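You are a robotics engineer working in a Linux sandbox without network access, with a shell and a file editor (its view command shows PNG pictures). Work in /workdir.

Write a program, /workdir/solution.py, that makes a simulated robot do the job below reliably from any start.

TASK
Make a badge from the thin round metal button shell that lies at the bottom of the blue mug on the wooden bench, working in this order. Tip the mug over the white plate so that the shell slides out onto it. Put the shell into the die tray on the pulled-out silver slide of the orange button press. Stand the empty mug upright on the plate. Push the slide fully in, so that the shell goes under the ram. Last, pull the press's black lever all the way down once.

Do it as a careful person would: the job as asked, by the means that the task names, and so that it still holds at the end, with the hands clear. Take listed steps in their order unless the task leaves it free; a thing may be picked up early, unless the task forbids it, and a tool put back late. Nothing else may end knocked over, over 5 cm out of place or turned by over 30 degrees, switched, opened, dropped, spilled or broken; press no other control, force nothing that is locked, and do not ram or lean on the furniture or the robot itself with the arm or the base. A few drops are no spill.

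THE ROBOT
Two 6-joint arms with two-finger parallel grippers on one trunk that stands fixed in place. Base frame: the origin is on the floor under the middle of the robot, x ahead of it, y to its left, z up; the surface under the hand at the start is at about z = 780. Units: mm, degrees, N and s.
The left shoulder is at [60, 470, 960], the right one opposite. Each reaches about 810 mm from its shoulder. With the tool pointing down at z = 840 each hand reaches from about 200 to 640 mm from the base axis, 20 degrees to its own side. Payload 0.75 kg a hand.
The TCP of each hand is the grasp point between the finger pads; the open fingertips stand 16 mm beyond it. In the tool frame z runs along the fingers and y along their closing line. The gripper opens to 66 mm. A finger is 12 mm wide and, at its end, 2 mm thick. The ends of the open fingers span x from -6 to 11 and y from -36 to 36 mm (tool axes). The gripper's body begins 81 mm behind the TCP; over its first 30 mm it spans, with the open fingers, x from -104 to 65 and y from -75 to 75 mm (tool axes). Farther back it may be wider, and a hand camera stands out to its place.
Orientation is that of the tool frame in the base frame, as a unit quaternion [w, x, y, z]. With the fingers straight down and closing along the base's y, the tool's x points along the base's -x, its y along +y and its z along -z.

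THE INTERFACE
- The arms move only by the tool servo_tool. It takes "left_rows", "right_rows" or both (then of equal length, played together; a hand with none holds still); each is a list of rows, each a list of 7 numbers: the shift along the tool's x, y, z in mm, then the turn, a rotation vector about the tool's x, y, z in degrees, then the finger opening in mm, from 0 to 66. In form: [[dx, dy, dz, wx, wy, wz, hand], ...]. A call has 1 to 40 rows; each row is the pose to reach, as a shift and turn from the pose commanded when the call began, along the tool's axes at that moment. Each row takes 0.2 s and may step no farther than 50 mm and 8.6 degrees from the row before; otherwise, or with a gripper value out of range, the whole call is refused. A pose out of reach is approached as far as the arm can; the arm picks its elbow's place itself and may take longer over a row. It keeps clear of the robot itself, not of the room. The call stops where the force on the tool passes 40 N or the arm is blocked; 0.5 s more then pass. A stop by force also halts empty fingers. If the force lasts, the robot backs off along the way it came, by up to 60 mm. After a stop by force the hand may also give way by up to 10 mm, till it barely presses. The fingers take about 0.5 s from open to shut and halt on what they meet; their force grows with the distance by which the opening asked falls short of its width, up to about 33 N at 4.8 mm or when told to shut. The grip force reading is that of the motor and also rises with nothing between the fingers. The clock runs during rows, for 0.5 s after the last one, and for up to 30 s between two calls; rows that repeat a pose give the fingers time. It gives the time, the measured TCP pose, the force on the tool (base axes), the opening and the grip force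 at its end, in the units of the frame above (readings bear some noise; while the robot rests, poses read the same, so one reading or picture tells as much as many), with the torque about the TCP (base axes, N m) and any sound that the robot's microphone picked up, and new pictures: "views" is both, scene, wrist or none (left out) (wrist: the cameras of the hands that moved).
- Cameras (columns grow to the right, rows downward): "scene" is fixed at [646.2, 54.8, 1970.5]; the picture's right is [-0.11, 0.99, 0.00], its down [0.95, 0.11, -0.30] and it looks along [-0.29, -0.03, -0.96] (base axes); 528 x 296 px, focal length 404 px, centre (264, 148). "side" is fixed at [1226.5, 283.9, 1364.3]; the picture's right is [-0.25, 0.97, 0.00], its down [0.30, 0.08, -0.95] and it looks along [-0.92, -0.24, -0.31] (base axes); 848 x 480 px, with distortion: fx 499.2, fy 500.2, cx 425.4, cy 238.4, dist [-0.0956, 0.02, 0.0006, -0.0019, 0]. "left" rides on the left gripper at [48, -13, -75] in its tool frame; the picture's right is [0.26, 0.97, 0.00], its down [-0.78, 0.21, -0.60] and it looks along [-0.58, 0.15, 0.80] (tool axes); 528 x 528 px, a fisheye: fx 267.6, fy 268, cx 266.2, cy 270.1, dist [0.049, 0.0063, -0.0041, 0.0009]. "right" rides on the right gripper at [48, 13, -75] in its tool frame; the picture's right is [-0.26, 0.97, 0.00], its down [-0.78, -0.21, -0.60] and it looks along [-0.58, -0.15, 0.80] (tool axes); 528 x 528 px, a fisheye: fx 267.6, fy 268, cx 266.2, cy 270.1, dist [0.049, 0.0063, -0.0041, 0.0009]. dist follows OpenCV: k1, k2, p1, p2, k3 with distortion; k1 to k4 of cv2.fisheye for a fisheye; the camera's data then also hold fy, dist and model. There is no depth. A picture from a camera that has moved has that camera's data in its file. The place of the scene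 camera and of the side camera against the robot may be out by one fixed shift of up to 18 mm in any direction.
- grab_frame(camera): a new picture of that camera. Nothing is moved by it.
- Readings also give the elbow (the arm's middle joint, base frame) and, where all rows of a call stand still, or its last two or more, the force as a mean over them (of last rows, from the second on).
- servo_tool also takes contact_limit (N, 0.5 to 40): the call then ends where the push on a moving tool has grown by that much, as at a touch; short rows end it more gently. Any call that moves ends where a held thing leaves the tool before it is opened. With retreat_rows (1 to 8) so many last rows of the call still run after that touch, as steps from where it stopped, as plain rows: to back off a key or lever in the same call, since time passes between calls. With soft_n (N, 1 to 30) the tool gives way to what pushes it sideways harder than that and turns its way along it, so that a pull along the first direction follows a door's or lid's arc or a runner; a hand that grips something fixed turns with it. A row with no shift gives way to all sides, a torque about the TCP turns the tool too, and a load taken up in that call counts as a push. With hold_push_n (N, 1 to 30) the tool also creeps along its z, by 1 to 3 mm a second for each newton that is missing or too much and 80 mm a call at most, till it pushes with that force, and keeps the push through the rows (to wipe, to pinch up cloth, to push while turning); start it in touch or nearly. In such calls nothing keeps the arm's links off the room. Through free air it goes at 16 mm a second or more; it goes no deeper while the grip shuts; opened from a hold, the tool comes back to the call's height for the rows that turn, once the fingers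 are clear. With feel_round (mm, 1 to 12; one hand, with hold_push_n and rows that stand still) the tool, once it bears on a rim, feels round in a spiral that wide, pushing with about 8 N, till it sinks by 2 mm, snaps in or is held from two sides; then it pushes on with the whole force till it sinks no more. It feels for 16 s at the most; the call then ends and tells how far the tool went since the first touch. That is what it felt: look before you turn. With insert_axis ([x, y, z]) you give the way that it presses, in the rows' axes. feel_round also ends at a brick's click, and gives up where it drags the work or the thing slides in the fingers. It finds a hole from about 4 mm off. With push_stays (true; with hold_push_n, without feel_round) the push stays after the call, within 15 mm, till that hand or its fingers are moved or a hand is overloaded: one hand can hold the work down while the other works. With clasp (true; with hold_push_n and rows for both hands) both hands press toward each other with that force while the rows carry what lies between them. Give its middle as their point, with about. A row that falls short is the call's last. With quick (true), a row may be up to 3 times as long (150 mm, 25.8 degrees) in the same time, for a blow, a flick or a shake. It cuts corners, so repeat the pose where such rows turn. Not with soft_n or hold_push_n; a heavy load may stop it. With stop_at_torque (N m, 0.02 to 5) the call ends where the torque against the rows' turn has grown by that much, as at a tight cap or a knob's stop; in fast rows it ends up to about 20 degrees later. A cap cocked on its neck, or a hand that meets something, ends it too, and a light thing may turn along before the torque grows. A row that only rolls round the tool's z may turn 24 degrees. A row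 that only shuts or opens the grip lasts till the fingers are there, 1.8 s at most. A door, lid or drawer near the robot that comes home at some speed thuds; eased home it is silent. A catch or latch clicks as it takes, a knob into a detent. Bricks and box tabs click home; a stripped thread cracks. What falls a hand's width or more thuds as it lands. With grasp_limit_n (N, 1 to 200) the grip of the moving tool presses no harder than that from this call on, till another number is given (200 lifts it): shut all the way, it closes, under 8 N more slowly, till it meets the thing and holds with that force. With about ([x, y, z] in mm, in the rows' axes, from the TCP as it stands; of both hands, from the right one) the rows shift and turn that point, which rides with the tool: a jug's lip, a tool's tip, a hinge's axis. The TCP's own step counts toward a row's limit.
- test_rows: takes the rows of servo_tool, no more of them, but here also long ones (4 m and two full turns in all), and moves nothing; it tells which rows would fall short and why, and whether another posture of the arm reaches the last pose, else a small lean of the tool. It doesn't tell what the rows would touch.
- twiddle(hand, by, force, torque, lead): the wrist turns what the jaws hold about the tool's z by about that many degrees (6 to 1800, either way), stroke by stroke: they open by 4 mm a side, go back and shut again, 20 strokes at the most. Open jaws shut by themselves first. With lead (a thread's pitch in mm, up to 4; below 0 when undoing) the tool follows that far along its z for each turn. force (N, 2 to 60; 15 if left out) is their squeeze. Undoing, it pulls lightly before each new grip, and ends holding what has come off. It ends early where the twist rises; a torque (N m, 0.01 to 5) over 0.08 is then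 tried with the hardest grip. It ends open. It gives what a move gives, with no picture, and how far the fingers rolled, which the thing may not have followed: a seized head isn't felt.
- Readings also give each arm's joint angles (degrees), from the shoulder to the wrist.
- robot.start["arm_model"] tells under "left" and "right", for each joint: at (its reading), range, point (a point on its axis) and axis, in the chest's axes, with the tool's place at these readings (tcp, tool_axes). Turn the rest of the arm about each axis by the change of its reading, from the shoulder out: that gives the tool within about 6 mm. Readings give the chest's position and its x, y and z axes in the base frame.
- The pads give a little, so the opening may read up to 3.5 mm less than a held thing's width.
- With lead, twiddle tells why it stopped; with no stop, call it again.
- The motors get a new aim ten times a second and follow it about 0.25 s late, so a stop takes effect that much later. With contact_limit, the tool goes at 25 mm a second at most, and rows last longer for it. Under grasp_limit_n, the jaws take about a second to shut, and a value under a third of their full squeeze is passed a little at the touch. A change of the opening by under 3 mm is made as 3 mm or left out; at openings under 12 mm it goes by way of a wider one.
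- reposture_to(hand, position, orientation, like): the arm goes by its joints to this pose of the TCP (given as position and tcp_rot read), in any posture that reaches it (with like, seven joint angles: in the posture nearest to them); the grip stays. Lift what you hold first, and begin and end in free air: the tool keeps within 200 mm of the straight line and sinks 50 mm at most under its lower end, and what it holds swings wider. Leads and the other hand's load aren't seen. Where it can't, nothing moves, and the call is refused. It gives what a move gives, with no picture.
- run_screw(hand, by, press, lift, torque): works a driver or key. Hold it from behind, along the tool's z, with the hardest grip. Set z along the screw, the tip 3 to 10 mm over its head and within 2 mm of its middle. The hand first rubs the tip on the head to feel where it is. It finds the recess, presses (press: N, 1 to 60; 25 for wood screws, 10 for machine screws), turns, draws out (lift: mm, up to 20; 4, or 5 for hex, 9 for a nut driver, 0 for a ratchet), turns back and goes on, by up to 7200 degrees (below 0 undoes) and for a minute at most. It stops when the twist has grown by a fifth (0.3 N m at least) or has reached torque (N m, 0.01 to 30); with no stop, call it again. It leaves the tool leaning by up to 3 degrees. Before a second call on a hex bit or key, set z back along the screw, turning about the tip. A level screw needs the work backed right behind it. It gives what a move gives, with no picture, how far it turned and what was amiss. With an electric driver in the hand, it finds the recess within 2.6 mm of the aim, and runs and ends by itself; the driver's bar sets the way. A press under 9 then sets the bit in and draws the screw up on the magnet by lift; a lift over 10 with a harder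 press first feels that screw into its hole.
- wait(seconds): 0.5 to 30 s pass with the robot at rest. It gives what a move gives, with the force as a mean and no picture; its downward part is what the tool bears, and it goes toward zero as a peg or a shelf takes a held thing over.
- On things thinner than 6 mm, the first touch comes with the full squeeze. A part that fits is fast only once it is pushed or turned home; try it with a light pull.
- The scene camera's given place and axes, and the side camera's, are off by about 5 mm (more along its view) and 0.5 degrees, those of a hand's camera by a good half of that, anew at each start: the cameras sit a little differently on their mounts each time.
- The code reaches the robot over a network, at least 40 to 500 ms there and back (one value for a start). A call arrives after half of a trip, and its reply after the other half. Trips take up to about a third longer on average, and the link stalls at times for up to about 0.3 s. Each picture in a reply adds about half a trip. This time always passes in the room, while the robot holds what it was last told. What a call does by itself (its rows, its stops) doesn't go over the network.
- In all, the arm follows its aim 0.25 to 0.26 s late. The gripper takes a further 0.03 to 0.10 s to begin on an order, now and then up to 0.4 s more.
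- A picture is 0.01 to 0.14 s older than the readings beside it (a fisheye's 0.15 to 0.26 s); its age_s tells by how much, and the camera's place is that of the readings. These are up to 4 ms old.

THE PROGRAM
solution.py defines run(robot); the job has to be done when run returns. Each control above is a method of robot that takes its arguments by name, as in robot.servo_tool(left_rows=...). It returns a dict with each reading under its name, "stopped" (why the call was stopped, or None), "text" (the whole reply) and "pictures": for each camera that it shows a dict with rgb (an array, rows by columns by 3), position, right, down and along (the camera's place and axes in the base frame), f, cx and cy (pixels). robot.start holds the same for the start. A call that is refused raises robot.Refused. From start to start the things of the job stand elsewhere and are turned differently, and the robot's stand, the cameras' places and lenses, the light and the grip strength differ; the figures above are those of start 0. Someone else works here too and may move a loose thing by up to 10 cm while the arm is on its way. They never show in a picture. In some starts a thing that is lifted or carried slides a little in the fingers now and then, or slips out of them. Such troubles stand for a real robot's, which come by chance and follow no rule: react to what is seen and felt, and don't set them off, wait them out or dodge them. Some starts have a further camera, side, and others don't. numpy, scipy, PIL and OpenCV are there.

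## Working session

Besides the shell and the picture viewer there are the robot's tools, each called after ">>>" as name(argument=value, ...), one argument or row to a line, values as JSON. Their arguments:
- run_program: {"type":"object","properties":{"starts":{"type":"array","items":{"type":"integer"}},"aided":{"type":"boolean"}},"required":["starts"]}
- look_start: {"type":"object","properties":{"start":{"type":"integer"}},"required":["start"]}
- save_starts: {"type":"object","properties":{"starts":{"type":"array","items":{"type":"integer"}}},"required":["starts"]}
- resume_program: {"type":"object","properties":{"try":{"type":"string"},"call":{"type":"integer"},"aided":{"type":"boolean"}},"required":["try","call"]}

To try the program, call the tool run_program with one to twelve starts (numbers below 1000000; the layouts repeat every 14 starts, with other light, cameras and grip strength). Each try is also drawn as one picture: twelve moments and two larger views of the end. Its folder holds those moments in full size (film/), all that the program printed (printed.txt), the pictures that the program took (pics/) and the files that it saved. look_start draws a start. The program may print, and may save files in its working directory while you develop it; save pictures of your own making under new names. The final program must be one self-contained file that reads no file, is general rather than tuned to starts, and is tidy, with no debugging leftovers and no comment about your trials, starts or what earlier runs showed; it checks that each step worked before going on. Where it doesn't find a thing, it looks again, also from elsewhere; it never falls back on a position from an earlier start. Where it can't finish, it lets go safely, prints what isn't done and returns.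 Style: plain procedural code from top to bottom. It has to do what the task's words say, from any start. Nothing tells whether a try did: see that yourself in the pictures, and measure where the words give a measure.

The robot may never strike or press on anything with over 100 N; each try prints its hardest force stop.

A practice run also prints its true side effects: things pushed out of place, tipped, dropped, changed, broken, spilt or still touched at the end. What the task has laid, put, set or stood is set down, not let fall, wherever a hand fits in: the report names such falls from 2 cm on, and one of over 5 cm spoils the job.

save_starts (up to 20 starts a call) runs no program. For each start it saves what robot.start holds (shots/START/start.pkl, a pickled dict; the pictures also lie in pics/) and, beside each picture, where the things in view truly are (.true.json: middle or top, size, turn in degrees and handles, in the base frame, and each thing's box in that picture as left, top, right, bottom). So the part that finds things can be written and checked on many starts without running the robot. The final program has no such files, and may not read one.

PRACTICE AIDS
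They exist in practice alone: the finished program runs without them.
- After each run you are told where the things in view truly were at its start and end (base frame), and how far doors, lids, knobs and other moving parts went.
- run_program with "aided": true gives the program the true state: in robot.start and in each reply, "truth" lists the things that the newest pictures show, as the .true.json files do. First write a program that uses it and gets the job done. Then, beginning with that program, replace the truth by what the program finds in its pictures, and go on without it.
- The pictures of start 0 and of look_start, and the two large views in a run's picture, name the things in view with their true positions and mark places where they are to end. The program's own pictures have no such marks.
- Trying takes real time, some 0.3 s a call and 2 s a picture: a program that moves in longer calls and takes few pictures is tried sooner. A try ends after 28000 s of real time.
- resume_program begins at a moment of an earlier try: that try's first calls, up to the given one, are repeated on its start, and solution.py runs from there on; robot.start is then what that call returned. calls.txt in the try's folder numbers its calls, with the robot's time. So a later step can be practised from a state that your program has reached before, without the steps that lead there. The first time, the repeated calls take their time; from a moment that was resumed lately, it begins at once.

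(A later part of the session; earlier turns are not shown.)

```bash
cd /workdir; ls; ls src dev runs; wc -l src/*; cat mk.sh
```

```text
dev
m.png
m2.png
m_scene.png
m_side.png
mk.sh
mont.py
pics
runs
shots
solution.py
src
start0
summ.py
dev:
a1.py
a2.py
a3.py
a4.py
a5.py
a6.py
a7.py
b1.py
b2.py
b3.pkl
b3.py
b4.py
base.py
c1.py
c2.py
c3.py
c4.py
c5.py
c6.py
c7.py
c8.py
c9.py
cam.py
e1.py
e2.py
e3.py
e4.py
e5.py
fit.py
ik.py
m1.pkl
m1.py
m2.py
t.py
tools.py
x1.py
x1a.py
x1b.py
x2.py

runs:
002_start0
003_start0
004_start0
005_start0
006_start0
007_start0
008_start0
009_start0
010_start0

src:
a_geo.py
b_vis.py
c_shapes.py
d_fit.py
e_eye.py
f_arm.py
g_find.py
h_job.py
z_dbg.py
   98 src/a_geo.py
   77 src/b_vis.py
   72 src/c_shapes.py
   86 src/d_fit.py
   32 src/e_eye.py
  172 src/f_arm.py
   71 src/g_find.py
  455 src/h_job.py
   85 src/z_dbg.py
 1148 total
cd /workdir; if [ "$1" = final ]; then cat src/[a-y]_*.py > solution.py; else cat src/[a-z]_*.py $2 > solution.py || exit 1; fi; python -c "import ast;ast.parse(open('solution.py').read())"; wc -l solution.py
```

```bash
cd /workdir; cat src/a_geo.py src/b_vis.py src/c_shapes.py src/d_fit.py
```

```text
"""Make a badge: tip the shell out of the mug onto the plate, put it into the press's die tray,
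stand the mug on the plate, push the slide in and pull the lever.

A pose is a pair (position in mm, rotation matrix). The arms' readings are some degrees off, so
every thing is measured with the camera of the hand that works on it, shortly before it is touched.
"""
import cv2
import numpy as np
from scipy.interpolate import CubicSpline
from scipy.ndimage import map_coordinates
from scipy.optimize import least_squares
from scipy.spatial.transform import Rotation

BENCH = 780.0
UP = np.array([0.0, 0.0, 1.0])


# ---------------------------------------------------------------- poses

def turn(vector):
    return Rotation.from_rotvec(np.radians(vector)).as_matrix()


def turn_vector(R):
    return np.degrees(Rotation.from_matrix(R).as_rotvec())


def unit(v):
    return v / (np.linalg.norm(v, axis=-1, keepdims=True) + 1e-12)


def heading(v):
    return np.degrees(np.arctan2(v[1], v[0]))


def angle(a, b):
    return np.degrees(np.arccos(np.clip(unit(a) @ unit(b), -1, 1)))


def aim(azimuth, tilt, roll=0.0):
    """Tool axes with the fingers tilted from straight down toward an azimuth."""
    return turn([0, 0, azimuth]) @ turn([0, 180 - tilt, 0]) @ turn([0, 0, roll])


def compose(a, b):
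    return a[0] + a[1] @ b[0], a[1] @ b[1]


def invert(a):
    return -a[1].T @ a[0], a[1].T


def shifted(pose, shift):
    return pose[0] + shift, pose[1]


def backed(pose, distance):
    return pose[0] - distance * pose[1][:, 2], pose[1]


def levelled(pose):
    """A pose with its z as it is and its x turned toward the base's x."""
    return pose[0], Rotation.align_vectors([pose[1][:, 2]], [UP])[0].as_matrix()


def on_bench(p, height=0.0, yaw=0.0):
    return np.array([p[0], p[1], BENCH + height]), turn([0, 0, yaw])


def tool_pose(reply, hand):
    return np.array(reply[hand + '_position'], float), Rotation.from_quat(np.roll(reply[hand + '_tcp_rot'], -1)).as_matrix()


# ---------------------------------------------------------------- cameras

def camera_pose(pic):
    U, _, Vt = np.linalg.svd(np.column_stack([pic['right'], pic['down'], pic['along']]))
    return np.array(pic['position'], float), U @ Vt


def to_pixels(pic, Q):
    """Pixels of points that are given in the camera's axes."""
    k = pic.get('dist')
    if pic.get('model') == 'fisheye':
        r = np.hypot(Q[..., 0], Q[..., 1]) + 1e-9
        t = np.arctan2(r, Q[..., 2])
        s = t * (1 + k[0] * t**2 + k[1] * t**4 + k[2] * t**6 + k[3] * t**8) / r
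        x, y = Q[..., 0] * s, Q[..., 1] * s
        x = np.where(t < 1.5, x, 9)
    else:
        depth = np.maximum(Q[..., 2], 1)
        x, y = Q[..., 0] / depth, Q[..., 1] / depth
        if k is not None:
            r2 = x * x + y * y
            s = 1 + k[0] * r2 + k[1] * r2**2 + k[4] * r2**3
            x, y = x * s + 2 * k[2] * x * y + k[3] * (r2 + 2 * x * x), y * s + k[2] * (r2 + 2 * y * y) + 2 * k[3] * x * y
    return np.stack([pic['f'] * x + pic['cx'], pic.get('fy', pic['f']) * y + pic['cy']], axis=-1)


BLUE, NAVY, ORANGE, RED, DARK, PALE = range(6)


def make_view(pic):
    """A picture with its camera's pose, its colour planes and a mask of where things can show."""
    r, g, b = cv2.GaussianBlur(pic['rgb'].astype(np.float32), (0, 0), 0.8).transpose(2, 0, 1) + 12
    blue = (b - r) / (b + r)
    planes = np.array([blue, (np.sqrt(b) - 1.5 * np.sqrt(r)) / 12, -blue, 1.5 * (r - g) / (r + g), -np.sqrt(r) / 12, np.sqrt(b) / 12])
    free = np.zeros(r.shape, np.uint8)
    free[3:-3, 3:-3] = 1
    if pic.get('model') == 'fisheye':
        rows, columns = np.indices(r.shape)
        free[np.hypot(columns - pic['cx'], rows - pic['cy']) > 1.12 * pic['f']] = 0
    return dict(pic, eye=camera_pose(pic), planes=planes, free=free)


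def sample(view, plane, uv):
    return map_coordinates(view['planes'], [np.broadcast_to(plane, uv.shape[:-1]), uv[..., 1], uv[..., 0]], order=1, mode='nearest')


def in_sight(view, uv):
    rows, columns = view['free'].shape
    return view['free'][np.clip(uv[..., 1], 0, rows - 1).astype(int), np.clip(uv[..., 0], 0, columns - 1).astype(int)] > 0


# ---------------------------------------------------------------- outlines
# An outline is (points, tangents, planes): at each point its colour plane falls toward the outside.

def stroke(points, plane, spacing):
    """The outline along a chain of points."""
    points = np.asarray(points, float)
    run = np.r_[0, np.cumsum(np.linalg.norm(np.diff(points, axis=0), axis=1))]
    at = np.linspace(0, run[-1], 2 * max(1, round(run[-1] / spacing)) + 1)[1::2]
    i = np.searchsorted(run, at) - 1
    T = unit(points[i + 1] - points[i])
    return points[i] + T * (at - run[i])[:, None], T, np.full(len(at), plane)


def join(outlines):
    return tuple(np.concatenate(column) for column in zip(*outlines))


def ring(radius, z, start=0.0, end=2 * np.pi, n=49):
    a = np.linspace(start, end, n)
    return np.column_stack([radius * np.cos(a), radius * np.sin(a), np.full(n, float(z))])


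def block(x0, x1, half_width, z0, z1):
    return np.array([[x, y, z] for x in (x0, x1) for y in (-half_width, half_width) for z in (z0, z1)], float)


def rod(a, b, radius):
    along = unit(np.subtract(b, a))
    across = ring(radius, 0, n=25)[:, :2] @ [np.cross(along, UP), UP]
    return np.vstack([a + across, b + across])


def silhouettes(parts, eye):
    """The outline of convex parts (corners, plane, spacing), each of which hides those after it."""
    outlines, covers = [], []
    for corners, plane, spacing in parts:
        z = unit(corners.mean(0) - eye)
        x = unit(np.cross(z, [0.3, 0.5, 0.1]))
        axes = np.column_stack([x, np.cross(z, x), z])
        Q = (corners - eye) @ axes
        order = cv2.convexHull((1000 * Q[:, :2] / np.maximum(Q[:, 2:], 1)).astype(np.float32), returnPoints=False)[:, 0]
        loop = corners[np.r_[order, order[0]]]
        if spacing:
            P, T, K = stroke(loop, plane, spacing)
            clear = np.ones(len(P), bool)
            for normals in covers:
                clear &= ((P - eye) @ normals.T).min(1) < -1.5
            outlines.append((P[clear], T[clear], K[clear]))
        covers.append(unit(np.cross(loop[:-1] - eye, loop[1:] - eye)))
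    return join(outlines)


# ---------------------------------------------------------------- the things' shapes, as seen from an eye
# Mug: origin under its foot, x toward the handle. Plate: origin under its middle. Shell: origin in its middle.
# Press: origin on the floor of the pulled-out die tray, x the way the slide goes in.

MUG_RADIUS, MUG_HEIGHT = 39.0, 95.0
MUG_HANDLE = CubicSpline(range(8), [[41.3, 0, 16.3], [55.2, 0, 23.5], [65.2, 0, 36.1], [71.2, 0, 49.1],
                                    [71.7, 0, 60.8], [66.9, 0, 71.9], [57.3, 0, 79.9], [46.8, 0, 79.7]])
PLATE_RADIUS, PLATE_HEIGHT, PLATE_FLOOR = 134.0, 24.0, 6.0
SHELL_RADIUS, SHELL_HEIGHT = 28.0, 7.0
TRAY_HEIGHT, SLIDE_TRAVEL = 27.0, 100.0
SLIDE_BAR = np.array([-63.0, 0.0, 4.0])
LEVER_BAR, LEVER_PIVOT = np.array([48.0, 0.0, 298.0]), np.array([170.0, 0.0, 153.0])


def mug_shape(eye):
    middle = np.arctan2(eye[1], eye[0])
    half = np.arccos(min(0.95, MUG_RADIUS / np.hypot(eye[0], eye[1])))
    low, high = ring(37.7, 8, middle - half, middle + half, 2), ring(39.1, 92, middle - half, middle + half, 2)
    outlines = [stroke(ring(35.4, 1, middle + 0.85 * half, middle - 0.85 * half), BLUE, 4), stroke([low[0], high[0]], NAVY, 5),
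                stroke(ring(38.7, 94.3, middle - half, middle + half), NAVY, 5), stroke([high[1], low[1]], NAVY, 5)]
    if eye[2] > MUG_HEIGHT + 20:
        outlines.append(stroke(ring(MUG_RADIUS, 94, middle - half, middle + half - 2 * np.pi), BLUE, 5))
    u = np.linspace(0.5, 6.7, 22)
    P, T = MUG_HANDLE(u), unit(MUG_HANDLE(u, 1))
    outward, across = np.cross([0, 1.0, 0], T), unit(np.cross(T, P - eye))
    a, b = 3.9 * (across * outward).sum(1), 6.9 * across[:, 1]
    side = (3.9 * a[:, None] * outward + np.outer(6.9 * b, [0, 1, 0])) / np.hypot(a, b)[:, None]
    P, T = np.vstack([P + side, P - side]), np.vstack([T, -T])
    ray = P[:, None] + unit(P - eye)[:, None] * np.linspace(-150, 150, 61)[:, None]
    clear = ~((np.hypot(ray[..., 0], ray[..., 1]) < MUG_RADIUS + 2) & (np.abs(ray[..., 2] - MUG_HEIGHT / 2) < MUG_HEIGHT / 2 + 2)).any(1)
    return join(outlines + [(P[clear], T[clear], np.full(clear.sum(), NAVY))])


def filled_mug_shape(eye):
    """From high above, the shell shows red behind the near half of the rim."""
    middle = np.arctan2(eye[1], eye[0])
    return join([mug_shape(eye), stroke(ring(MUG_RADIUS - 6, MUG_HEIGHT, middle + 1.5, middle - 1.5), RED, 2)])


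def plate_shape(eye):
    return stroke(ring(PLATE_RADIUS, PLATE_HEIGHT, 2 * np.pi, 0, 97), PALE, 8)


def shell_shape(eye):
    return silhouettes([(np.vstack([ring(SHELL_RADIUS - 0.3, z * SHELL_HEIGHT / 2) for z in (-1, 1)]), RED, 2.5)], eye)


def press_shape(eye, pushed=0.0):
    slid = np.array([pushed, 0, 0])
    loop = np.array([[-38, -29.7, 4], [-57, -29.7, 4], [-61.3, -28, 4], [-63, -23.7, 4]]) + slid
    loop = np.vstack([loop, loop[::-1] * [1, -1, 1]])
    outlines = [silhouettes([
        (rod(LEVER_BAR - [0, 44, 0], LEVER_BAR + [0, 44, 0], 9.5), DARK, 5),
        (block(74.6, 74.6, 24.1, 97, 140.5), ORANGE, 4),
        (block(74.6, 193, 24.1, 97, 140.5), ORANGE, 0),
        (np.vstack([ring(26, 38), ring(26, 62)]) + [100, 0, 0], PALE, 0),
        (block(-37, 37, 37, 9.5, 9.5) + slid, PALE, 3),
        (block(160, 193, 24.1, -9.5, 97), ORANGE, 0),
        *[(rod(a, b, 4.5), DARK, 0) for a, b in zip(loop, loop[1:])],
        (block(-50.5, 193, 65.4, -22.5, -9.5), ORANGE, 8)], eye)]
    for a, b in (loop[:2], loop[3:5], loop[6:]):
        side = 4.5 * unit(np.cross(b - a, a - eye))
        for chain in ([a + side, b + side], [b - side, a - side]):
            inner = np.linalg.norm(chain[0] + chain[1] - 2 * loop.mean(0)) < np.linalg.norm(a + b - 2 * loop.mean(0))
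            outlines.append(stroke(chain, BLUE if inner else DARK, 3))
    return join(outlines)


def loaded_press_shape(eye):
    return press_shape(eye, SLIDE_TRAVEL)


# ---------------------------------------------------------------- fitting outlines to pictures

def outline_pixels(view, Q, T):
    """Pixels and outward normals of an outline that is given in the camera's axes."""
    uv = to_pixels(view, Q)
    t = unit(to_pixels(view, Q + 0.2 * T) - uv)
    return uv, np.stack([t[..., 1], -t[..., 0]], axis=-1)


def find_edges(view, planes, uv, normals, reach):
    """Offset and size of the steepest fall along each normal."""
    s = np.arange(-reach - 1, reach + 1.01, 0.5)
    values = sample(view, planes[:, None], uv[:, None] + normals[:, None] * s[:, None])
    fall, s = values[:, :-4] - values[:, 4:], s[2:-2]
    k = np.clip(np.argmax(fall * np.exp(-0.5 * (s / reach)**2), axis=1), 1, len(s) - 2)
    a, b, c = (fall[np.arange(len(uv)), k + i] for i in (-1, 0, 1))
    return s[k] + 0.25 * np.clip((a - c) / np.minimum(a - 2 * b + c, -1e-9), -2, 2), b


def fit(view, shape, guess, spread, reaches, pivot=None):
    """The pose near a guess at which a shape lies on the picture's edges, and the share of it that does.
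    spread is the expected error: three shifts, and three turns about the pivot."""
    pivot = guess[0] if pivot is None else pivot
    to_camera = invert(view['eye'])
    x, spread = np.zeros(6), np.array(spread, float)

    def posed(y):
        E = turn(y[3:])
        return pivot + E @ (guess[0] - pivot + y[:3]), E @ guess[1]

    for reach in (*reaches, None):
        p, R = compose(to_camera, posed(x))
        P, T, K = shape(-R.T @ p)
        uv, normals = outline_pixels(view, P @ R.T + p, T @ R.T)
        offset, size = find_edges(view, K, uv, normals, reach or 3)
        seen = in_sight(view, uv)
        good = seen & (size > 0.05)
        if good.sum() < 10:
            return guess, 0.0
        if reach is None:
            return posed(x), (good & (np.abs(offset) < 1.5)).sum() / max(seen.sum(), 0.4 * len(uv))
        P, edges, normals = P[good], (uv + normals * offset[:, None])[good], normals[good]

        def misfit(y):
            p, R = compose(to_camera, posed(y))
            d = ((to_pixels(view, P @ R.T + p) - edges) * normals).sum(1) / max(0.5, reach / 5)
            return np.r_[np.sign(d) * np.sqrt(np.log1p(d * d)), y / spread]

        x = least_squares(misfit, x, x_scale=spread, max_nfev=15).x


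def contrast(view, shape, pose, shifts, width):
    """How well a shape stands out when it is moved from a pose by each of the shifts."""
    p, R = compose(invert(view['eye']), pose)
    P, T, K = shape(-R.T @ p)
    uv, normals = outline_pixels(view, P @ R.T + p + (shifts @ view['eye'][1])[:, None], T @ R.T)
    fall = sample(view, K, uv - width * normals) - sample(view, K, uv + width * normals)
    seen = in_sight(view, uv)
    return (np.clip(fall, -0.3, 0.3) * seen).sum(1) / np.maximum(seen.sum(1), 0.7 * len(P)) / 0.3


def level_grid(n):
    return np.array([[x, y, 0.0] for x in range(-n, n + 1) for y in range(-n, n + 1)])


def search(view, shape, guess, radius, slack, yaws):
    """The pose within a radius of a guess, at its height, where a shape stands out best; and how well.
    slack is how many mm its edges may be off."""
    scale = view['f'] / np.linalg.norm(guess[0] - view['eye'][0])
    width = max(2.5, slack * scale)
    step = 0.8 * width / scale
    tile, found = step * level_grid(4), []
    for middle in 9 * step * level_grid(int(radius / step / 9 + 0.5)):
        if np.linalg.norm(middle) < radius + 6 * step:
            scores = contrast(view, shape, (guess[0] + middle, guess[1]), tile, width)
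            found.append((scores.max(), guess[0] + middle + tile[scores.argmax()]))
    best, tile = (guess, -1.0), step / 2 * level_grid(3)
    for _, p in sorted(found, key=lambda entry: -entry[0])[:5]:
        for yaw in yaws:
            R = guess[1] @ turn([0, 0, yaw])
            scores = contrast(view, shape, (p, R), tile, width)
            if scores.max() > best[1]:
                best = (p + tile[scores.argmax()], R), scores.max()
    return best
```

```bash
cd /workdir; cat src/e_eye.py src/f_arm.py src/g_find.py
```

```text
def finger_shape(gap):
    outlines = []
    for side in (-1, 1):
        chains = ([[-17.55, 4.3, -29.4], [-1.35, 0, 15.6], [7.8, 0, 15.6]], [[7.8, 3, 15.6], [12.9, 13.7, -9.4]])
        outlines += [stroke(((np.array(chain) + [0, gap / 2, 0]) * [1, side, 1])[::side], DARK, 2.5) for chain in chains]
    return join(outlines)


def camera_mount(reply, hand):
    """The pose of a hand's camera on its tool, measured from the fingers in its picture."""
    view, tool = make_view(reply['pictures'][hand]), tool_pose(reply, hand)
    fingers = finger_shape(reply[hand + '_finger_gap'])
    grid = np.arange(-15, 15.1, 1.5)
    shifts = np.array(np.meshgrid(grid, grid, grid)).reshape(3, -1).T
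    best = shifts[contrast(view, lambda eye: fingers, tool, shifts, 3).argmax()]
    seen, match = fit(view, lambda eye: fingers, (tool[0] + best, tool[1]), [5, 5, 5, 0.25, 0.25, 0.25], (6, 3, 2), view['eye'][0])
    return compose(invert(seen if match > 0.5 else tool), view['eye'])


def hand_view(reply, hand, mount):
    """A hand's picture from the measured mount, with the fingers masked out."""
    view, tool = make_view(reply['pictures'][hand]), tool_pose(reply, hand)
    view.update(eye=compose(tool, mount), tool=tool)
    finger = [[-36, 8, -80], [-1.35, 0, 15.6], [7.8, 0, 15.6], [7.8, 3, 15.6], [15, 18, -20], [27, 27, -32], [30, 50, -55], [0, 60, -80], [-36, 8, -80]]
    edge = np.vstack([np.linspace(a, b, 8) for a, b in zip(finger, finger[1:])]) + [0, reply[hand + '_finger_gap'] / 2, 0]
    for side in (-1, 1):
        uv = to_pixels(view, (edge * [1, side, 1] - mount[0]) @ mount[1]).round().astype(np.int32)
        cv2.fillPoly(view['free'], [uv], 0)
        cv2.polylines(view['free'], [uv], True, 0, 7)
    return view


# ---------------------------------------------------------------- moving the arms
# Each soft joint trails its command by a lead that depends on the way it turns. The leads are
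# learned from the readings as the arm moves, and added to every command.

JOINTS = [0, 1, 3, 4, 5, 6]
FIRST_LEADS = [[-0.2, -1.7, -0.55, -0.4, -0.35, -0.5], [0.2, 0.3, 0.55, 0.4, 0.35, 0.5]]


class Unfinished(Exception):
    """A step can't be done."""


class Slipped(Unfinished):
    """A hand has lost what it held."""


def make_arm(robot, hand):
    start = robot.start
    model = {key: np.array(value, float) for key, value in start['arm_model'][hand].items()}
    arm = dict(robot=robot, hand=hand, model=model, limits=model['range'][JOINTS].T, leads=np.array(FIRST_LEADS),
               chest=(np.array(start['chest position'], float), np.array(start['chest axes'], float).T),
               grip=start[hand + '_finger_gap'], mount=camera_mount(start, hand), held=None)
    arm['limits'][:, 2] = 16, 172
    take_readings(arm, start)
    arm['command'] = arm['pose']
    return arm


def forward(arm, q):
    """The tool's pose at joint angles q, and how it changes with them."""
    model, frame, lines = arm['model'], arm['chest'], []
    for j, reading in zip(JOINTS, q):
        point, axis = model['point'][j], unit(model['axis'][j])
        lines.append((frame[0] + frame[1] @ point, frame[1] @ axis))
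        E = turn(axis * (reading - model['at'][j]))
        frame = compose(frame, (point - E @ point, E))
    p, R = compose(frame, (model['tcp'], Rotation.from_matrix(model['tool_axes'].T).as_matrix()))
    points, axes = np.array(lines).transpose(1, 0, 2)
    return (p, R), np.vstack([np.radians(np.cross(axes, p - points)).T, 3 * axes.T])


def inverse(arm, q, pose):
    """The joint angles near q for a pose, and by how many mm they miss it."""
    for _ in range(40):
        (p, R), J = forward(arm, q)
        error = np.r_[pose[0] - p, 3 * turn_vector(pose[1] @ R.T)]
        if np.linalg.norm(error) < 0.02:
            break
        step = np.linalg.solve(J.T @ J + 0.003 * np.eye(6), J.T @ error)
        q = q + step * min(1, 12 / np.abs(step).max())
        q[:3] = np.clip(q, *arm['limits'])[:3]
    return q, np.linalg.norm(error)


def posture(arm, pose, bend=None):
    """The joint angles for a pose with the wrist bent down (1) or up (-1), and their strain:
    how far they fall short of the pose, or come too near a limit or a straight wrist."""
    q, short = inverse(arm, arm['q'], pose)
    if q[4] * (bend or arm['q'][4]) < 0:
        q, short = inverse(arm, q * [1, 1, 1, 1, -1, 1] + [0, 0, 0, 180, 0, 180], pose)
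    q = (q + 180) % 360 - 180
    room = min((q - arm['limits'][0]).min(), (arm['limits'][1] - q).min(), abs(q[4]) - 8)
    return q, short + max(0, 8 - room)


def take_readings(arm, reply):
    hand = arm['hand']
    arm['pose'], arm['gap'] = tool_pose(reply, hand), reply[hand + '_finger_gap']
    arm['q'] = inverse(arm, np.array(reply[hand + '_joint angles'], float)[JOINTS], arm['pose'])[0]


def between(a, b, step, swing=6.0):
    """Poses on the straight way from a to b."""
    w = turn_vector(a[1].T @ b[1])
    n = int(max(1, np.ceil(np.linalg.norm(b[0] - a[0]) / step), np.ceil(np.linalg.norm(w) / swing)))
    return [(a[0] + (b[0] - a[0]) * k / n, a[1] @ turn(w * k / n)) for k in range(1, n + 1)]


def send(arm, commands, picture=False, **options):
    """Play commanded poses. Gives the last reply."""
    commands = [pose for a, b in zip([arm['command']] + commands, commands) for pose in between(a, b, 45, 8)]
    while True:
        part, commands = commands[:40], commands[40:]
        steps = [compose(invert(arm['command']), pose) for pose in part]
        rows = [[*p.tolist(), *turn_vector(R).tolist(), float(arm['grip'])] for p, R in steps]
        reply = arm['robot'].servo_tool(**{arm['hand'] + '_rows': rows}, views='wrist' if picture else 'none', **options)
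        take_readings(arm, reply)
        arm['command'] = arm['pose'] if reply['stopped'] else part[-1]
        if arm['held'] and arm['gap'] < 4:
            arm['held'] = None
            raise Slipped(f"the {arm['hand']} hand lost its hold")
        if reply['stopped'] or not commands:
            return reply


def follow(arm, poses, touching=False, **options):
    """Lead the tool through poses. Gives why it was stopped, if it was."""
    q, lead = arm['q'], inverse(arm, arm['q'], arm['command'])[0] - arm['q']
    way, commands = np.zeros(6), []
    for pose in poses:
        ahead = inverse(arm, q, pose)[0]
        way = np.where(np.abs(ahead - q) > 0.04, np.sign(ahead - q), way)
        q, lead = ahead, np.where(way > 0, arm['leads'][1], np.where(way < 0, arm['leads'][0], lead))
        commands.append(forward(arm, np.clip(q + lead, *arm['limits']))[0])
    stopped = send(arm, commands + commands[-1:], **options)['stopped']
    if not stopped and not touching:
        lead = np.clip(inverse(arm, arm['q'], arm['command'])[0] - arm['q'], np.array(FIRST_LEADS[0]) - 2.5, np.array(FIRST_LEADS[1]) + 1.5)
        down, up = arm['leads']
        arm['leads'] = np.array([np.where(way < 0, lead, np.minimum(down, lead)), np.where(way > 0, lead, np.maximum(up, lead))])
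    return stopped


def miss(arm, pose):
    return np.linalg.norm(pose[0] - arm['pose'][0]) + 1.5 * np.linalg.norm(turn_vector(pose[1] @ arm['pose'][1].T))


def way_to(arm, pose, step):
    """Poses on the straight way to a pose, turned so that the joints go evenly."""
    p, q, goal = arm['pose'][0], arm['q'], posture(arm, pose)[0]
    n = int(max(1, np.ceil(np.linalg.norm(pose[0] - p) / step), np.ceil(np.abs(goal - q).max() / 7)))
    return [(p + (pose[0] - p) * k / n, forward(arm, q + (goal - q) * k / n)[0][1]) for k in range(1, n)] + [pose]


def move(arm, pose, step=30.0, within=12.0):
    """Go straight to a pose through free air, till the readings are within so many mm of it."""
    for _ in range(4):
        if follow(arm, way_to(arm, pose, step)) and arm['held']:
            set_grip(arm, arm['grip'])
        if miss(arm, pose) < within:
            return
        step = min(step, 15)
    if miss(arm, pose) > within + 20:
        raise Unfinished(f"the {arm['hand']} arm can't get to where it has to")


def travel(arm, pose, bend):
    """Go to a pose high over the bench, and bend the wrist to the given side on the way."""
    if arm['q'][4] * bend < 0:
        like = np.insert(posture(arm, pose, bend)[0], 2, 0)
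        rotation = np.roll(Rotation.from_matrix(pose[1]).as_quat(), 1)
        reply = arm['robot'].reposture_to(hand=arm['hand'], position=pose[0].tolist(), orientation=rotation.tolist(), like=like.tolist())
        take_readings(arm, reply)
        arm['command'] = arm['pose'] if reply['stopped'] else pose
    else:
        move(arm, pose, 40)


def lower(arm, pose, depth):
    """Go down to a pose and on below it, by depth at the most, till something bears the hand."""
    for below in np.arange(4, depth + 1, 4):
        goal = shifted(pose, -below * UP)
        if follow(arm, between(arm['pose'], goal, 3), touching=True) or arm['pose'][0][2] - goal[0][2] > 5:
            break


def relax(arm):
    """Command the pose that the tool is in, so that it presses on nothing."""
    send(arm, [forward(arm, arm['q'] + arm['leads'].mean(0))[0]])


def set_grip(arm, opening, **options):
    arm['grip'] = opening
    send(arm, [arm['command']] * 2, **options)


def look(arm):
    return hand_view(send(arm, [arm['command']], picture=True), arm['hand'], arm['mount'])


def strain(arm, poses, bend):
    return max(posture(arm, pose, bend)[1] for pose in poses)


# ---------------------------------------------------------------- finding things

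BENCH_MIDDLE, ALL_ROUND = np.array([520.0, 0.0]), range(0, 360, 12)


def scene_view(robot):
    return make_view(robot.grab_frame(camera='scene')['pictures']['scene'])


def spot(scene, shape, guess, radius, slack, yaws=(0,)):
    """Where a thing most likely is in the scene camera's picture, and whether it stands out there."""
    pose, score = search(scene, shape, guess, radius, slack, yaws)
    return fit(scene, shape, pose, [8, 8, 0.5, 0.2, 0.2, 3], (3, 2))[0], score > 0.45


def spot_mug(scene, shape):
    return spot(scene, shape, on_bench(BENCH_MIDDLE), 480, 5, ALL_ROUND)[0]


def locate(view, shape, guess, slack, radius=130, yaws=(0,), enough=0.6):
    """A thing's pose in a hand's picture: close to a guess, or else within a radius of it."""
    for reach, turns in ((12, (0,)), (radius, yaws)):
        pose = search(view, shape, guess, reach, slack, turns)[0]
        pose, match = fit(view, shape, pose, [10, 10, 10, 4, 4, 4], (14, 8, 4, 2))
        if match > enough:
            return pose
    return None


def hide(view, shape, pose):
    """Mask out what a held thing covers."""
    p, R = compose(invert(view['eye']), pose)
    blot = cv2.convexHull(to_pixels(view, shape(-R.T @ p)[0] @ R.T + p).round().astype(np.int32))
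    free = view['free'].copy()
    cv2.fillPoly(free, [blot], 0)
    cv2.polylines(free, [blot], True, 0, 9)
    return dict(view, free=free)


def bearing(arm, p):
    """The azimuth of a place from the arm's shoulder."""
    return heading(p - compose(arm['chest'], (arm['model']['point'][1], np.eye(3)))[0])


def watch_pose(arm, p, press):
    """A tool pose, clear of the press, from which a place shows in the free middle of the hand's picture."""
    azimuth = bearing(arm, p)
    for back in range(90, 300, 30):
        tcp = on_bench(p - turn([0, 0, azimuth]) @ [back, 0, 0], 190)[0]
        x, y, _ = press[1].T @ (tcp - press[0])
        for tilt in (20, 30, 40):
            if (x < -110 or y > 200) and strain(arm, [(tcp, aim(azimuth, tilt))], 1) < 1:
                return tcp, aim(azimuth, tilt)
    return None


def seek(arm, shape, guess, slack, press, yaws=(0,)):
    """Look for a thing from above: where it is expected, then from places all round."""
    arm['grip'] = 0 if arm['held'] else 66
    for shift in ([0, 0, 0], [-70, 100, 0], [70, 100, 0], [70, -100, 0], [-70, -100, 0]):
        pose = watch_pose(arm, guess[0] + shift, press)
        if pose:
            if arm['pose'][0][2] < BENCH + 120:
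                move(arm, (on_bench(backed(arm['pose'], 30)[0], 160)[0], arm['pose'][1]))
            travel(arm, pose, 1)
            found = locate(look(arm), shape, shifted(guess, shift), slack, 160, yaws)
            if found:
                return found
    return None
```

```bash
cd /workdir; cat src/h_job.py
```

```text
# ---------------------------------------------------------------- the mug, in the left hand
# One finger goes through the handle's loop, at a slant that keeps its knuckle off the mug's wall,
# and the grip pinches the loop's outer bar. Rolling the hand then tips the mug.

MUG_GRIP = np.array([71.5, 0.0, 50.0]) - aim(-105, 62, -10) @ [3.2, 0, 0], aim(-105, 62, -10)
MUG_GAP = 26
POURING = np.array([[0, 80, 100, 115, 125], [55, 55, 46, 32, 26]])


def come_up_to_mug(left, mug):
    """Bring the fingers before the handle. Gives the mug's pose, or None if it isn't there any more."""
    left['grip'] = 50
    over = compose(mug, MUG_GRIP)
    over = on_bench(backed(over, 60)[0], 190)[0], aim(heading(over[1][:, 2]), 80)
    if strain(left, [over, compose(mug, MUG_GRIP)], -1) > 8:
        raise Unfinished("the mug's handle is out of reach")
    travel(left, over, -1)
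    for back in (100, 60):
        pose = backed(compose(mug, MUG_GRIP), back)
        if back == 60 or strain(left, [pose], -1) < 1:
            move(left, pose, 25, back / 15)
            seen = locate(look(left), mug_shape, mug, 5, 30, (-15, 0, 15))
            if seen is None or np.linalg.norm(seen[0] - mug[0]) > 35:
                return None
            mug = seen
    return mug


def take_mug(left, mug, press):
    """Find the mug, grasp it and lift it a little. Gives the pose that it stood in."""
    for _ in range(5):
        seen = seek(left, mug_shape, mug, 5, press, ALL_ROUND)
        if seen is None:
            mug = spot_mug(scene_view(left['robot']), mug_shape)
            continue
        mug, seen = seen, come_up_to_mug(left, seen)
        if seen is None:
            continue
        mug, grip = seen, compose(seen, MUG_GRIP)
        left['grip'] = MUG_GAP
        move(left, backed(grip, 27), 12, 2.5)
        follow(left, between(left['pose'], grip, 4), touching=True)
        look(left)
        set_grip(left, 0)
        if 5 < left['gap'] < 17:
            left['held'] = compose(invert(left['pose']), mug)
            move(left, shifted(left['pose'], 28 * UP), 6, 8)
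            measure_mug(left)
            return mug
        release_mug(left)
    raise Unfinished("can't find or grasp the mug")


def measure_mug(left):
    """See how the mug sits in the fingers: it settles under its weight, and may slide."""
    view, best = look(left), 0.4
    guess = compose(view['tool'], left['held'])
    for roll in (0, 10):
        start = compose(view['tool'], compose((np.zeros(3), turn([0, 0, roll])), compose(invert(view['tool']), guess)))
        pose, match = fit(view, mug_shape, start, [3, 3, 3, 5, 5, 5], (20, 12, 6, 3, 2), view['tool'][0])
        if match > best:
            left['held'], best = compose(invert(view['tool']), pose), match


def release_mug(left):
    """Open, mostly with the outer finger, and draw the inner one out of the loop."""
    left['held'], left['grip'] = None, MUG_GAP
    pose = compose(left['pose'], (np.array([0, 4.0, 0]), np.eye(3)))
    follow(left, between(left['pose'], pose, 2), touching=True)
    look(left)
    follow(left, between(left['pose'], backed(pose, 12), 4), touching=True)
    look(left)
    follow(left, between(left['pose'], backed(pose, 30), 4), touching=True)
    left['grip'] = 50
    move(left, backed(pose, 65), 12)


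def upright_pose(left, level, p):
    """A tool pose, easy on the arm, that has the held mug upright on p."""
    poses = [compose((p, level @ turn([0, 0, bearing(left, p) + 95 + more])), invert(left['held'])) for more in (30, 40, 20, 50, 10, 0)]
    return min(poses, key=lambda pose: strain(left, [pose], -1) // 1)


def carry_mug(left, level, p):
    """Carry the mug upright to over a place, just high enough to clear the plate."""
    pose = upright_pose(left, level, p + 50 * UP)
    if left['pose'][0][2] < pose[0][2] - 10:
        move(left, shifted(left['pose'], (pose[0][2] - left['pose'][0][2]) * UP), 10, 8)
    move(left, pose, 18, 8)


def find_plate(left, right, plate, home, press):
    """The middle of the plate's floor for the left hand, from how it lies to the mug in that hand."""
    scene, mug = scene_view(left['robot']), compose(left['pose'], left['held'])
    seen, sure = spot(scene, plate_shape, on_bench(plate), 200, 10)
    held, held_sure = spot(scene, mug_shape, mug, 40, 4)
    if not sure:
        seen = seek(right, plate_shape, on_bench(plate), 10, press)
        if seen is None:
            raise Unfinished("can't find the plate")
        move(right, shifted(right['pose'], [-120, -160, 0]))
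    elif held_sure:
        seen = shifted(seen, mug[0] - held[0])
    return np.r_[seen[0][:2], home[0][2] + PLATE_FLOOR]


def bring_over_plate(left, right, plate, home, press):
    """Carry the mug over the plate, wherever that is by now. Gives the middle of the plate's floor."""
    plate = find_plate(left, right, plate, home, press)
    for _ in range(4):
        carry_mug(left, levelled(home)[1], plate)
        measure_mug(left)
        before, plate = plate, find_plate(left, right, plate, home, press)
        if np.linalg.norm(plate - before) < 25:
            return plate
    raise Unfinished("the plate doesn't stay in place")


def pouring_pose(left, level, plate, azimuth, tilt, more=0.0):
    """The tool pose that has the mug tipped by tilt, with its lip low over the plate's middle."""
    sag = np.degrees(np.arctan2(-left['held'][1][1, 2], -left['held'][1][0, 2]))
    R = level @ aim(azimuth, 76, tilt - sag)
    foot, axes = compose((np.zeros(3), R), left['held'])
    axis = axes[:, 2]
    mouth, low = foot + MUG_HEIGHT * axis, MUG_RADIUS * unit(axis * axis[2] - UP)
    p = plate - mouth - (low + 12 * unit(axis * [1, 1, 0])) * min(1, tilt / 80)
    p[2] = plate[2] + np.interp(tilt, *POURING) + more - min(mouth[2], foot[2]) - low[2]
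    return p, R


def pour(left, level, plate, shake):
    """Tip the mug slowly over the plate, shake it if asked, and right it again."""
    most = 160 if shake else 150
    azimuths = bearing(left, plate) + np.array([0, -10, 10, -20, 20, -30, 30])
    azimuth = min(azimuths, key=lambda a: strain(left, [pouring_pose(left, level, plate, a, t) for t in (0, 60, 105, most)], -1) // 1)
    move(left, pouring_pose(left, level, plate, azimuth, 0), 15, 8)
    for first, last, step in ((0, 85, 5), (85, 105, 2.5), (105, 125, 2), (125, most, 3)):
        poses = [pouring_pose(left, level, plate, azimuth, tilt) for tilt in np.linspace(first, last, round((last - first) / step) + 1)]
        follow(left, poses[1:])
        move(left, poses[-1], 10, 6)
        if last in (85, most):
            measure_mug(left)
    if shake:
        follow(left, [pouring_pose(left, level, plate, azimuth, most - 8 * k, 15 * k) for k in (1, 0) * 4], touching=True)
    move(left, pouring_pose(left, level, plate, azimuth, most, 45), 10)
    follow(left, [pouring_pose(left, level, plate, azimuth, tilt, 45 * tilt / most) for tilt in np.linspace(most, 0, 24)])
    measure_mug(left)


def set_mug_down(left, level, p):
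    """Stand the mug on p and let go of it. Gives its pose, if it is seen upright."""
    down = upright_pose(left, level, p)
    move(left, shifted(down, 18 * UP), 8, 4)
    lower(left, down, 24)
    relax(left)
    mug = compose(left['pose'], left['held'])
    look(left)
    release_mug(left)
    mug = locate(look(left), mug_shape, mug, 5, 50, (-20, 0, 20))
    move(left, (on_bench(backed(left['pose'], 20)[0], 170)[0], aim(heading(left['pose'][1][:, 2]), 80)))
    return mug if mug and angle(mug[1][:, 2], level[:, 2]) < 12 else None


# ---------------------------------------------------------------- the shell, in the right hand

def shell_grip(shell, azimuth, tilt, clearance):
    """The tool pose with the fingertips on both sides of the shell, their lowest corners so far over its underside."""
    R = aim(azimuth, tilt)
    p = -R @ [5.0, 0, 15.6]
    p[2] = clearance - SHELL_HEIGHT / 2 - (R @ [7.8, 0, 15.6])[2]
    return compose(levelled(shell), (p, R))


def find_shell(right, near, press):
    """Look for the shell round a place, then wherever the scene camera suggests."""
    guess = on_bench(near, PLATE_FLOOR + SHELL_HEIGHT / 2)
    return (seek(right, shell_shape, guess, 4, press)
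            or seek(right, shell_shape, spot(scene_view(right['robot']), shell_shape, guess, 400, 4)[0], 4, press))


def choose_shell_grip(right, shell, press):
    """The azimuth and tilt for the shell: as steep as the arm and the press allow; in the tray, along its diagonal."""
    in_press = np.abs(compose(invert(press), shell)[0][:2]).max() < 45
    azimuths = [heading(press[1][:, 0]) + 45] if in_press else bearing(right, shell[0]) + np.array([0, -15, 15, -30, 30])
    for tilt in (36, 42, 48, 54, 60):
        for azimuth in azimuths:
            ahead = shifted(shell, 10 * turn([0, 0, azimuth])[:, 0])
            if strain(right, [shell_grip(ahead, azimuth, tilt, 0), shell_grip(shell, azimuth, tilt, 45)], 1) < 1:
                return azimuth, tilt
    raise Unfinished('the shell is out of reach')


def take_shell(right, shell, press):
    """Pinch the shell across its rim and lift it. Tells whether it came along."""
    azimuth, tilt = choose_shell_grip(right, shell, press)
    right['grip'] = 66
    for clearance, within in ((50, 6), (16, 2.5)):
        move(right, shell_grip(shell, azimuth, tilt, clearance), 20, within)
        shell = locate(look(right), shell_shape, shell, 4, 25, enough=0.5)
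        if shell is None:
            return False
    move(right, shell_grip(shell, azimuth, tilt, 10), 5, 2)
    lower(right, shell_grip(shell, azimuth, tilt, 0), 8)
    set_grip(right, 0, grasp_limit_n=20)
    if not 49 < right['gap'] < 60:
        set_grip(right, 66)
        return False
    right['held'] = compose(invert(shell_grip(shell, azimuth, tilt, 0)), shell)
    move(right, shifted(right['pose'], 45 * UP), 8)
    return True


def measure_shell(right):
    """See how the shell sits in the fingers. Gives the picture, with the shell masked out."""
    view = look(right)
    shell = locate(view, shell_shape, compose(view['tool'], right['held']), 4, 15, enough=0.45)
    if shell:
        right['held'] = compose(invert(view['tool']), shell)
    return hide(view, shell_shape, compose(view['tool'], right['held']))


def tray_pose(held, press, back, height):
    """The tool pose that has the shell so far over the tray's floor, and the fingertips in two of its corners."""
    R = aim(45, np.clip(angle(held[1][:, 2], -UP), 36, 60))
    return compose(press, ((height + SHELL_HEIGHT / 2) * UP - back * turn([0, 0, 45])[:, 0] - R @ held[0], R))


def find_press(right, view, shape, press):
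    """The press's pose near where it is expected; else from farther back."""
    press = locate(view, shape, press, 4, 40, (-8, 0, 8), 0.5) or seek(right, shape, press, 4, press, range(-30, 31, 6))
    if press is None:
        raise Unfinished("can't find the press")
    return press


def lay_shell(right, press):
    """Lay the held shell into the die tray and draw the hand back. Gives the press's pose."""
    move(right, tray_pose(right['held'], press, 75, 40), 20, 8)
    press = find_press(right, measure_shell(right), press_shape, press)
    for _ in range(4):
        move(right, tray_pose(right['held'], press, 0, 22), 12, 2.5)
        before, press = press, find_press(right, measure_shell(right), press_shape, press)
        if np.linalg.norm(press[0] - before[0]) > 10:
            continue
        move(right, tray_pose(right['held'], press, 0, 15), 4, 1.5)
        lower(right, tray_pose(right['held'], press, 0, 0), 8)
        if compose(invert(press), compose(right['pose'], right['held']))[0][2] < SHELL_HEIGHT / 2 + 6.5:
            break
        move(right, shifted(right['pose'], 12 * UP), 6)
    held, right['held'] = right['held'], None
    set_grip(right, 63)
    move(right, shifted(right['pose'], 25 * UP), 6)
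    right['grip'] = 66
    move(right, tray_pose(held, press, 60, 60), 20)
    return press


def lies_in_tray(shell, press):
    p, R = compose(invert(press), shell)
    return np.abs(p[:2]).max() < 7.5 and p[2] < SHELL_HEIGHT + 1.5 and angle(R[:, 2], UP) < 8


def load_press(right, shell, press):
    """Put the shell into the die tray, and again till it is seen to lie flat there. Gives the press's pose."""
    for _ in range(6):
        near = shell[0]
        try:
            if take_shell(right, shell, press):
                if np.linalg.norm(shell[0] - press[0]) > 120:
                    press = spot(scene_view(right['robot']), press_shape, press, 130, 4, range(-20, 21, 5))[0]
                press = lay_shell(right, press)
                view = look(right)
                press = find_press(right, view, press_shape, press)
                near, shell = press[0], locate(view, shell_shape, shifted(press, SHELL_HEIGHT / 2 * UP), 4, 40, enough=0.5)
                if shell and lies_in_tray(shell, press):
                    return press
                if shell:
                    continue
        except Slipped:
            near = right['pose'][0]
        shell = find_shell(right, near, press)
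        if shell is None:
            raise Unfinished("can't find the shell")
    raise Unfinished("the shell won't lie in the tray")


# ---------------------------------------------------------------- the press, with the right hand

def pushing_pose(press, pushed, height=0.0):
    """The tool pose with the shut fingers' side against the slide's bar."""
    R = aim(0, 30, -90)
    return compose(press, (SLIDE_BAR + [pushed - 11, 0, height - 7] - R @ [3.2, 0, 15.6], R))


def lever_pose(press, pulled):
    """The tool pose with the lever's bar, beside its shaft, between the fingers."""
    R = aim(0, 60, -90)
    return compose(press, (LEVER_PIVOT + turn([0, -pulled, 0]) @ (LEVER_BAR - LEVER_PIVOT) + [0, -24, 0] - R @ [3.2, 0, -2], R))


def slide_position(view, press):
    """How far the slide is in, and the press's pose."""
    fits = [(*fit(view, lambda eye: press_shape(eye, pushed), press, [10, 10, 10, 4, 4, 4], (10, 5, 2)), pushed) for pushed in range(100, -1, -10)]
    press, match, pushed = max(fits, key=lambda entry: entry[1])
    if match < 0.5:
        raise Unfinished("can't see the slide")
    return pushed, press


def push_slide(right, press):
    """Push the slide in till it is felt and seen to be home. Gives the press's pose."""
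    pushed = 0
    for attempt in range(4):
        right['grip'] = 0
        for back, height, within in ((50, 70, 12), (25, 8, 3)):
            move(right, pushing_pose(press, pushed - back, height), 20, within)
            press = locate(look(right), lambda eye: press_shape(eye, pushed), press, 4, 30, enough=0.5) or press
        height = (0, -3, 3, -5)[attempt]
        move(right, pushing_pose(press, pushed - 10, height), 6, 2)
        follow(right, between(right['pose'], pushing_pose(press, max(pushed - 5, 80), height), 6), touching=True)
        for _ in range(4):
            before = right['pose'][0]
            follow(right, between(right['pose'], pushing_pose(press, SLIDE_TRAVEL + 22, height), 2), touching=True, contact_limit=15)
            if np.linalg.norm(right['pose'][0] - before) < 3:
                break
        reached = (press[1].T @ (right['pose'][0] - pushing_pose(press, 0)[0]))[0]
        move(right, pushing_pose(press, 60, 15), 10)
        right['grip'] = 50
        move(right, pushing_pose(press, -30, 150), 25)
        move(right, backed(lever_pose(press, 0), 90))
        view = look(right)
        pushed, press = slide_position(view, locate(view, loaded_press_shape, press, 4, 40, enough=0.5) or press)
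        if pushed == SLIDE_TRAVEL and reached > SLIDE_TRAVEL - 10:
            return press
        move(right, pushing_pose(press, -30, 150))
    raise Unfinished("the slide won't go in")


def pull_lever(right, press):
    """Pull the lever down till the ram bears on the shell, and guide it back up against its spring."""
    for _ in range(3):
        move(right, backed(lever_pose(press, 0), 35), 15, 4)
        move(right, lever_pose(press, 0), 8, 5)
        set_grip(right, 0, grasp_limit_n=20)
        if 12 < right['gap'] < 26:
            break
        set_grip(right, 50)
        move(right, backed(lever_pose(press, 0), 90), 15)
        press = locate(look(right), loaded_press_shape, press, 4, 60) or press
    else:
        raise Unfinished("can't grasp the lever")
    asked = 0
    for goal in (36, 48, 52, 56, 60):
        stopped = follow(right, [lever_pose(press, a) for a in np.arange(asked + 2, goal + 1, 2)], touching=True)
        asked = goal
        pulled = min(np.arange(0, 70, 0.5), key=lambda a: miss(right, lever_pose(press, a)))
        if stopped or asked - pulled > 7:
            break
    set_grip(right, 0)
    down = right['gap'] > 10 and pulled > 38
    follow(right, [lever_pose(press, a) for a in np.linspace(pulled, 0, 18)], touching=True)
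    set_grip(right, 50)
    move(right, backed(lever_pose(press, 0), 45), 10)
    move(right, backed(lever_pose(press, 0), 140))
    if not down:
        raise Unfinished("the lever didn't go all the way down")


# ---------------------------------------------------------------- the job

def tip_shell_out(left, right, mug, plate, press):
    """Pour till the shell is seen outside the mug. The mug then waits in the hand, over its old place."""
    home, poured = mug, 0
    for _ in range(4):
        try:
            if not left['held']:
                home = take_mug(left, mug, press)
            plate = bring_over_plate(left, right, plate, home, press)
            pour(left, levelled(home)[1], plate, shake=poured > 0)
            carry_mug(left, levelled(home)[1], home[0])
        except Slipped:
            mug = on_bench(compose(left['pose'], invert(MUG_GRIP))[0])
            continue
        shell, poured = find_shell(right, plate, press), poured + 1
        if shell:
            return home, plate, shell
        move(right, (np.r_[right['pose'][0][:2] + [-120, -160], BENCH + 190], right['pose'][1]))
    raise Unfinished("the shell doesn't come out of the mug")


def stand_mug(left, right, home, plate, press):
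    """Stand the mug on the plate, and again till it is seen upright on the plate's flat middle."""
    mug, level = home, levelled(home)[1]
    for _ in range(4):
        try:
            if not left['held']:
                take_mug(left, mug, press)
            set_grip(left, 0)
            plate = bring_over_plate(left, right, plate, home, press)
            mug = set_mug_down(left, level, plate)
        except Slipped:
            mug = None
        if mug:
            move(left, shifted(left['pose'], [-20, 110, 40]))
            scene = scene_view(left['robot'])
            seen = spot(scene, mug_shape, mug, 50, 4)[0][0] - spot(scene, plate_shape, on_bench(plate), 200, 10)[0][0]
            if np.hypot(seen[0], seen[1]) < 35:
                return
        mug = mug or on_bench(compose(left['pose'], invert(MUG_GRIP))[0])
    raise Unfinished("the mug won't stand on the plate")


def let_go(left, right, home):
    """Set down what the hands still hold, and draw them back."""
    try:
        if left['held']:
            move(left, shifted(left['pose'], 40 * UP), 10)
            carry_mug(left, levelled(home)[1], home[0])
            set_mug_down(left, levelled(home)[1], home[0])
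    except (Unfinished, left['robot'].Refused):
        pass
    for arm in (left, right):
        try:
            if arm['held']:
                lower(arm, arm['pose'], 200)
            arm['held'] = None
            set_grip(arm, min(66, arm['gap'] + 16))
            move(arm, backed(arm['pose'], 60), 10)
        except (Unfinished, arm['robot'].Refused):
            pass


def run(robot):
    left, right = make_arm(robot, 'left'), make_arm(robot, 'right')
    scene = make_view(robot.start['pictures']['scene'])
    home = spot_mug(scene, filled_mug_shape)
    plate = spot(scene, plate_shape, on_bench(BENCH_MIDDLE), 480, 10)[0][0]
    press = spot(scene, press_shape, on_bench(BENCH_MIDDLE, TRAY_HEIGHT), 480, 4, range(-45, 46, 5))[0]
    steps = ['tip the shell onto the plate', 'put it into the die tray', 'stand the mug on the plate', 'push the slide in', 'pull the lever down']
    try:
        home, plate, shell = tip_shell_out(left, right, home, plate, press)
        steps.pop(0)
        press = load_press(right, shell, press)
        steps.pop(0)
        stand_mug(left, right, home, plate, press)
        steps.pop(0)
        press = push_slide(right, press)
        steps.pop(0)
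        pull_lever(right, press)
        print('The badge is pressed.')
    except (Unfinished, robot.Refused) as trouble:
        let_go(left, right, home)
        print(f"Stopped: {trouble}. Not done: {', '.join(steps)}.")
```

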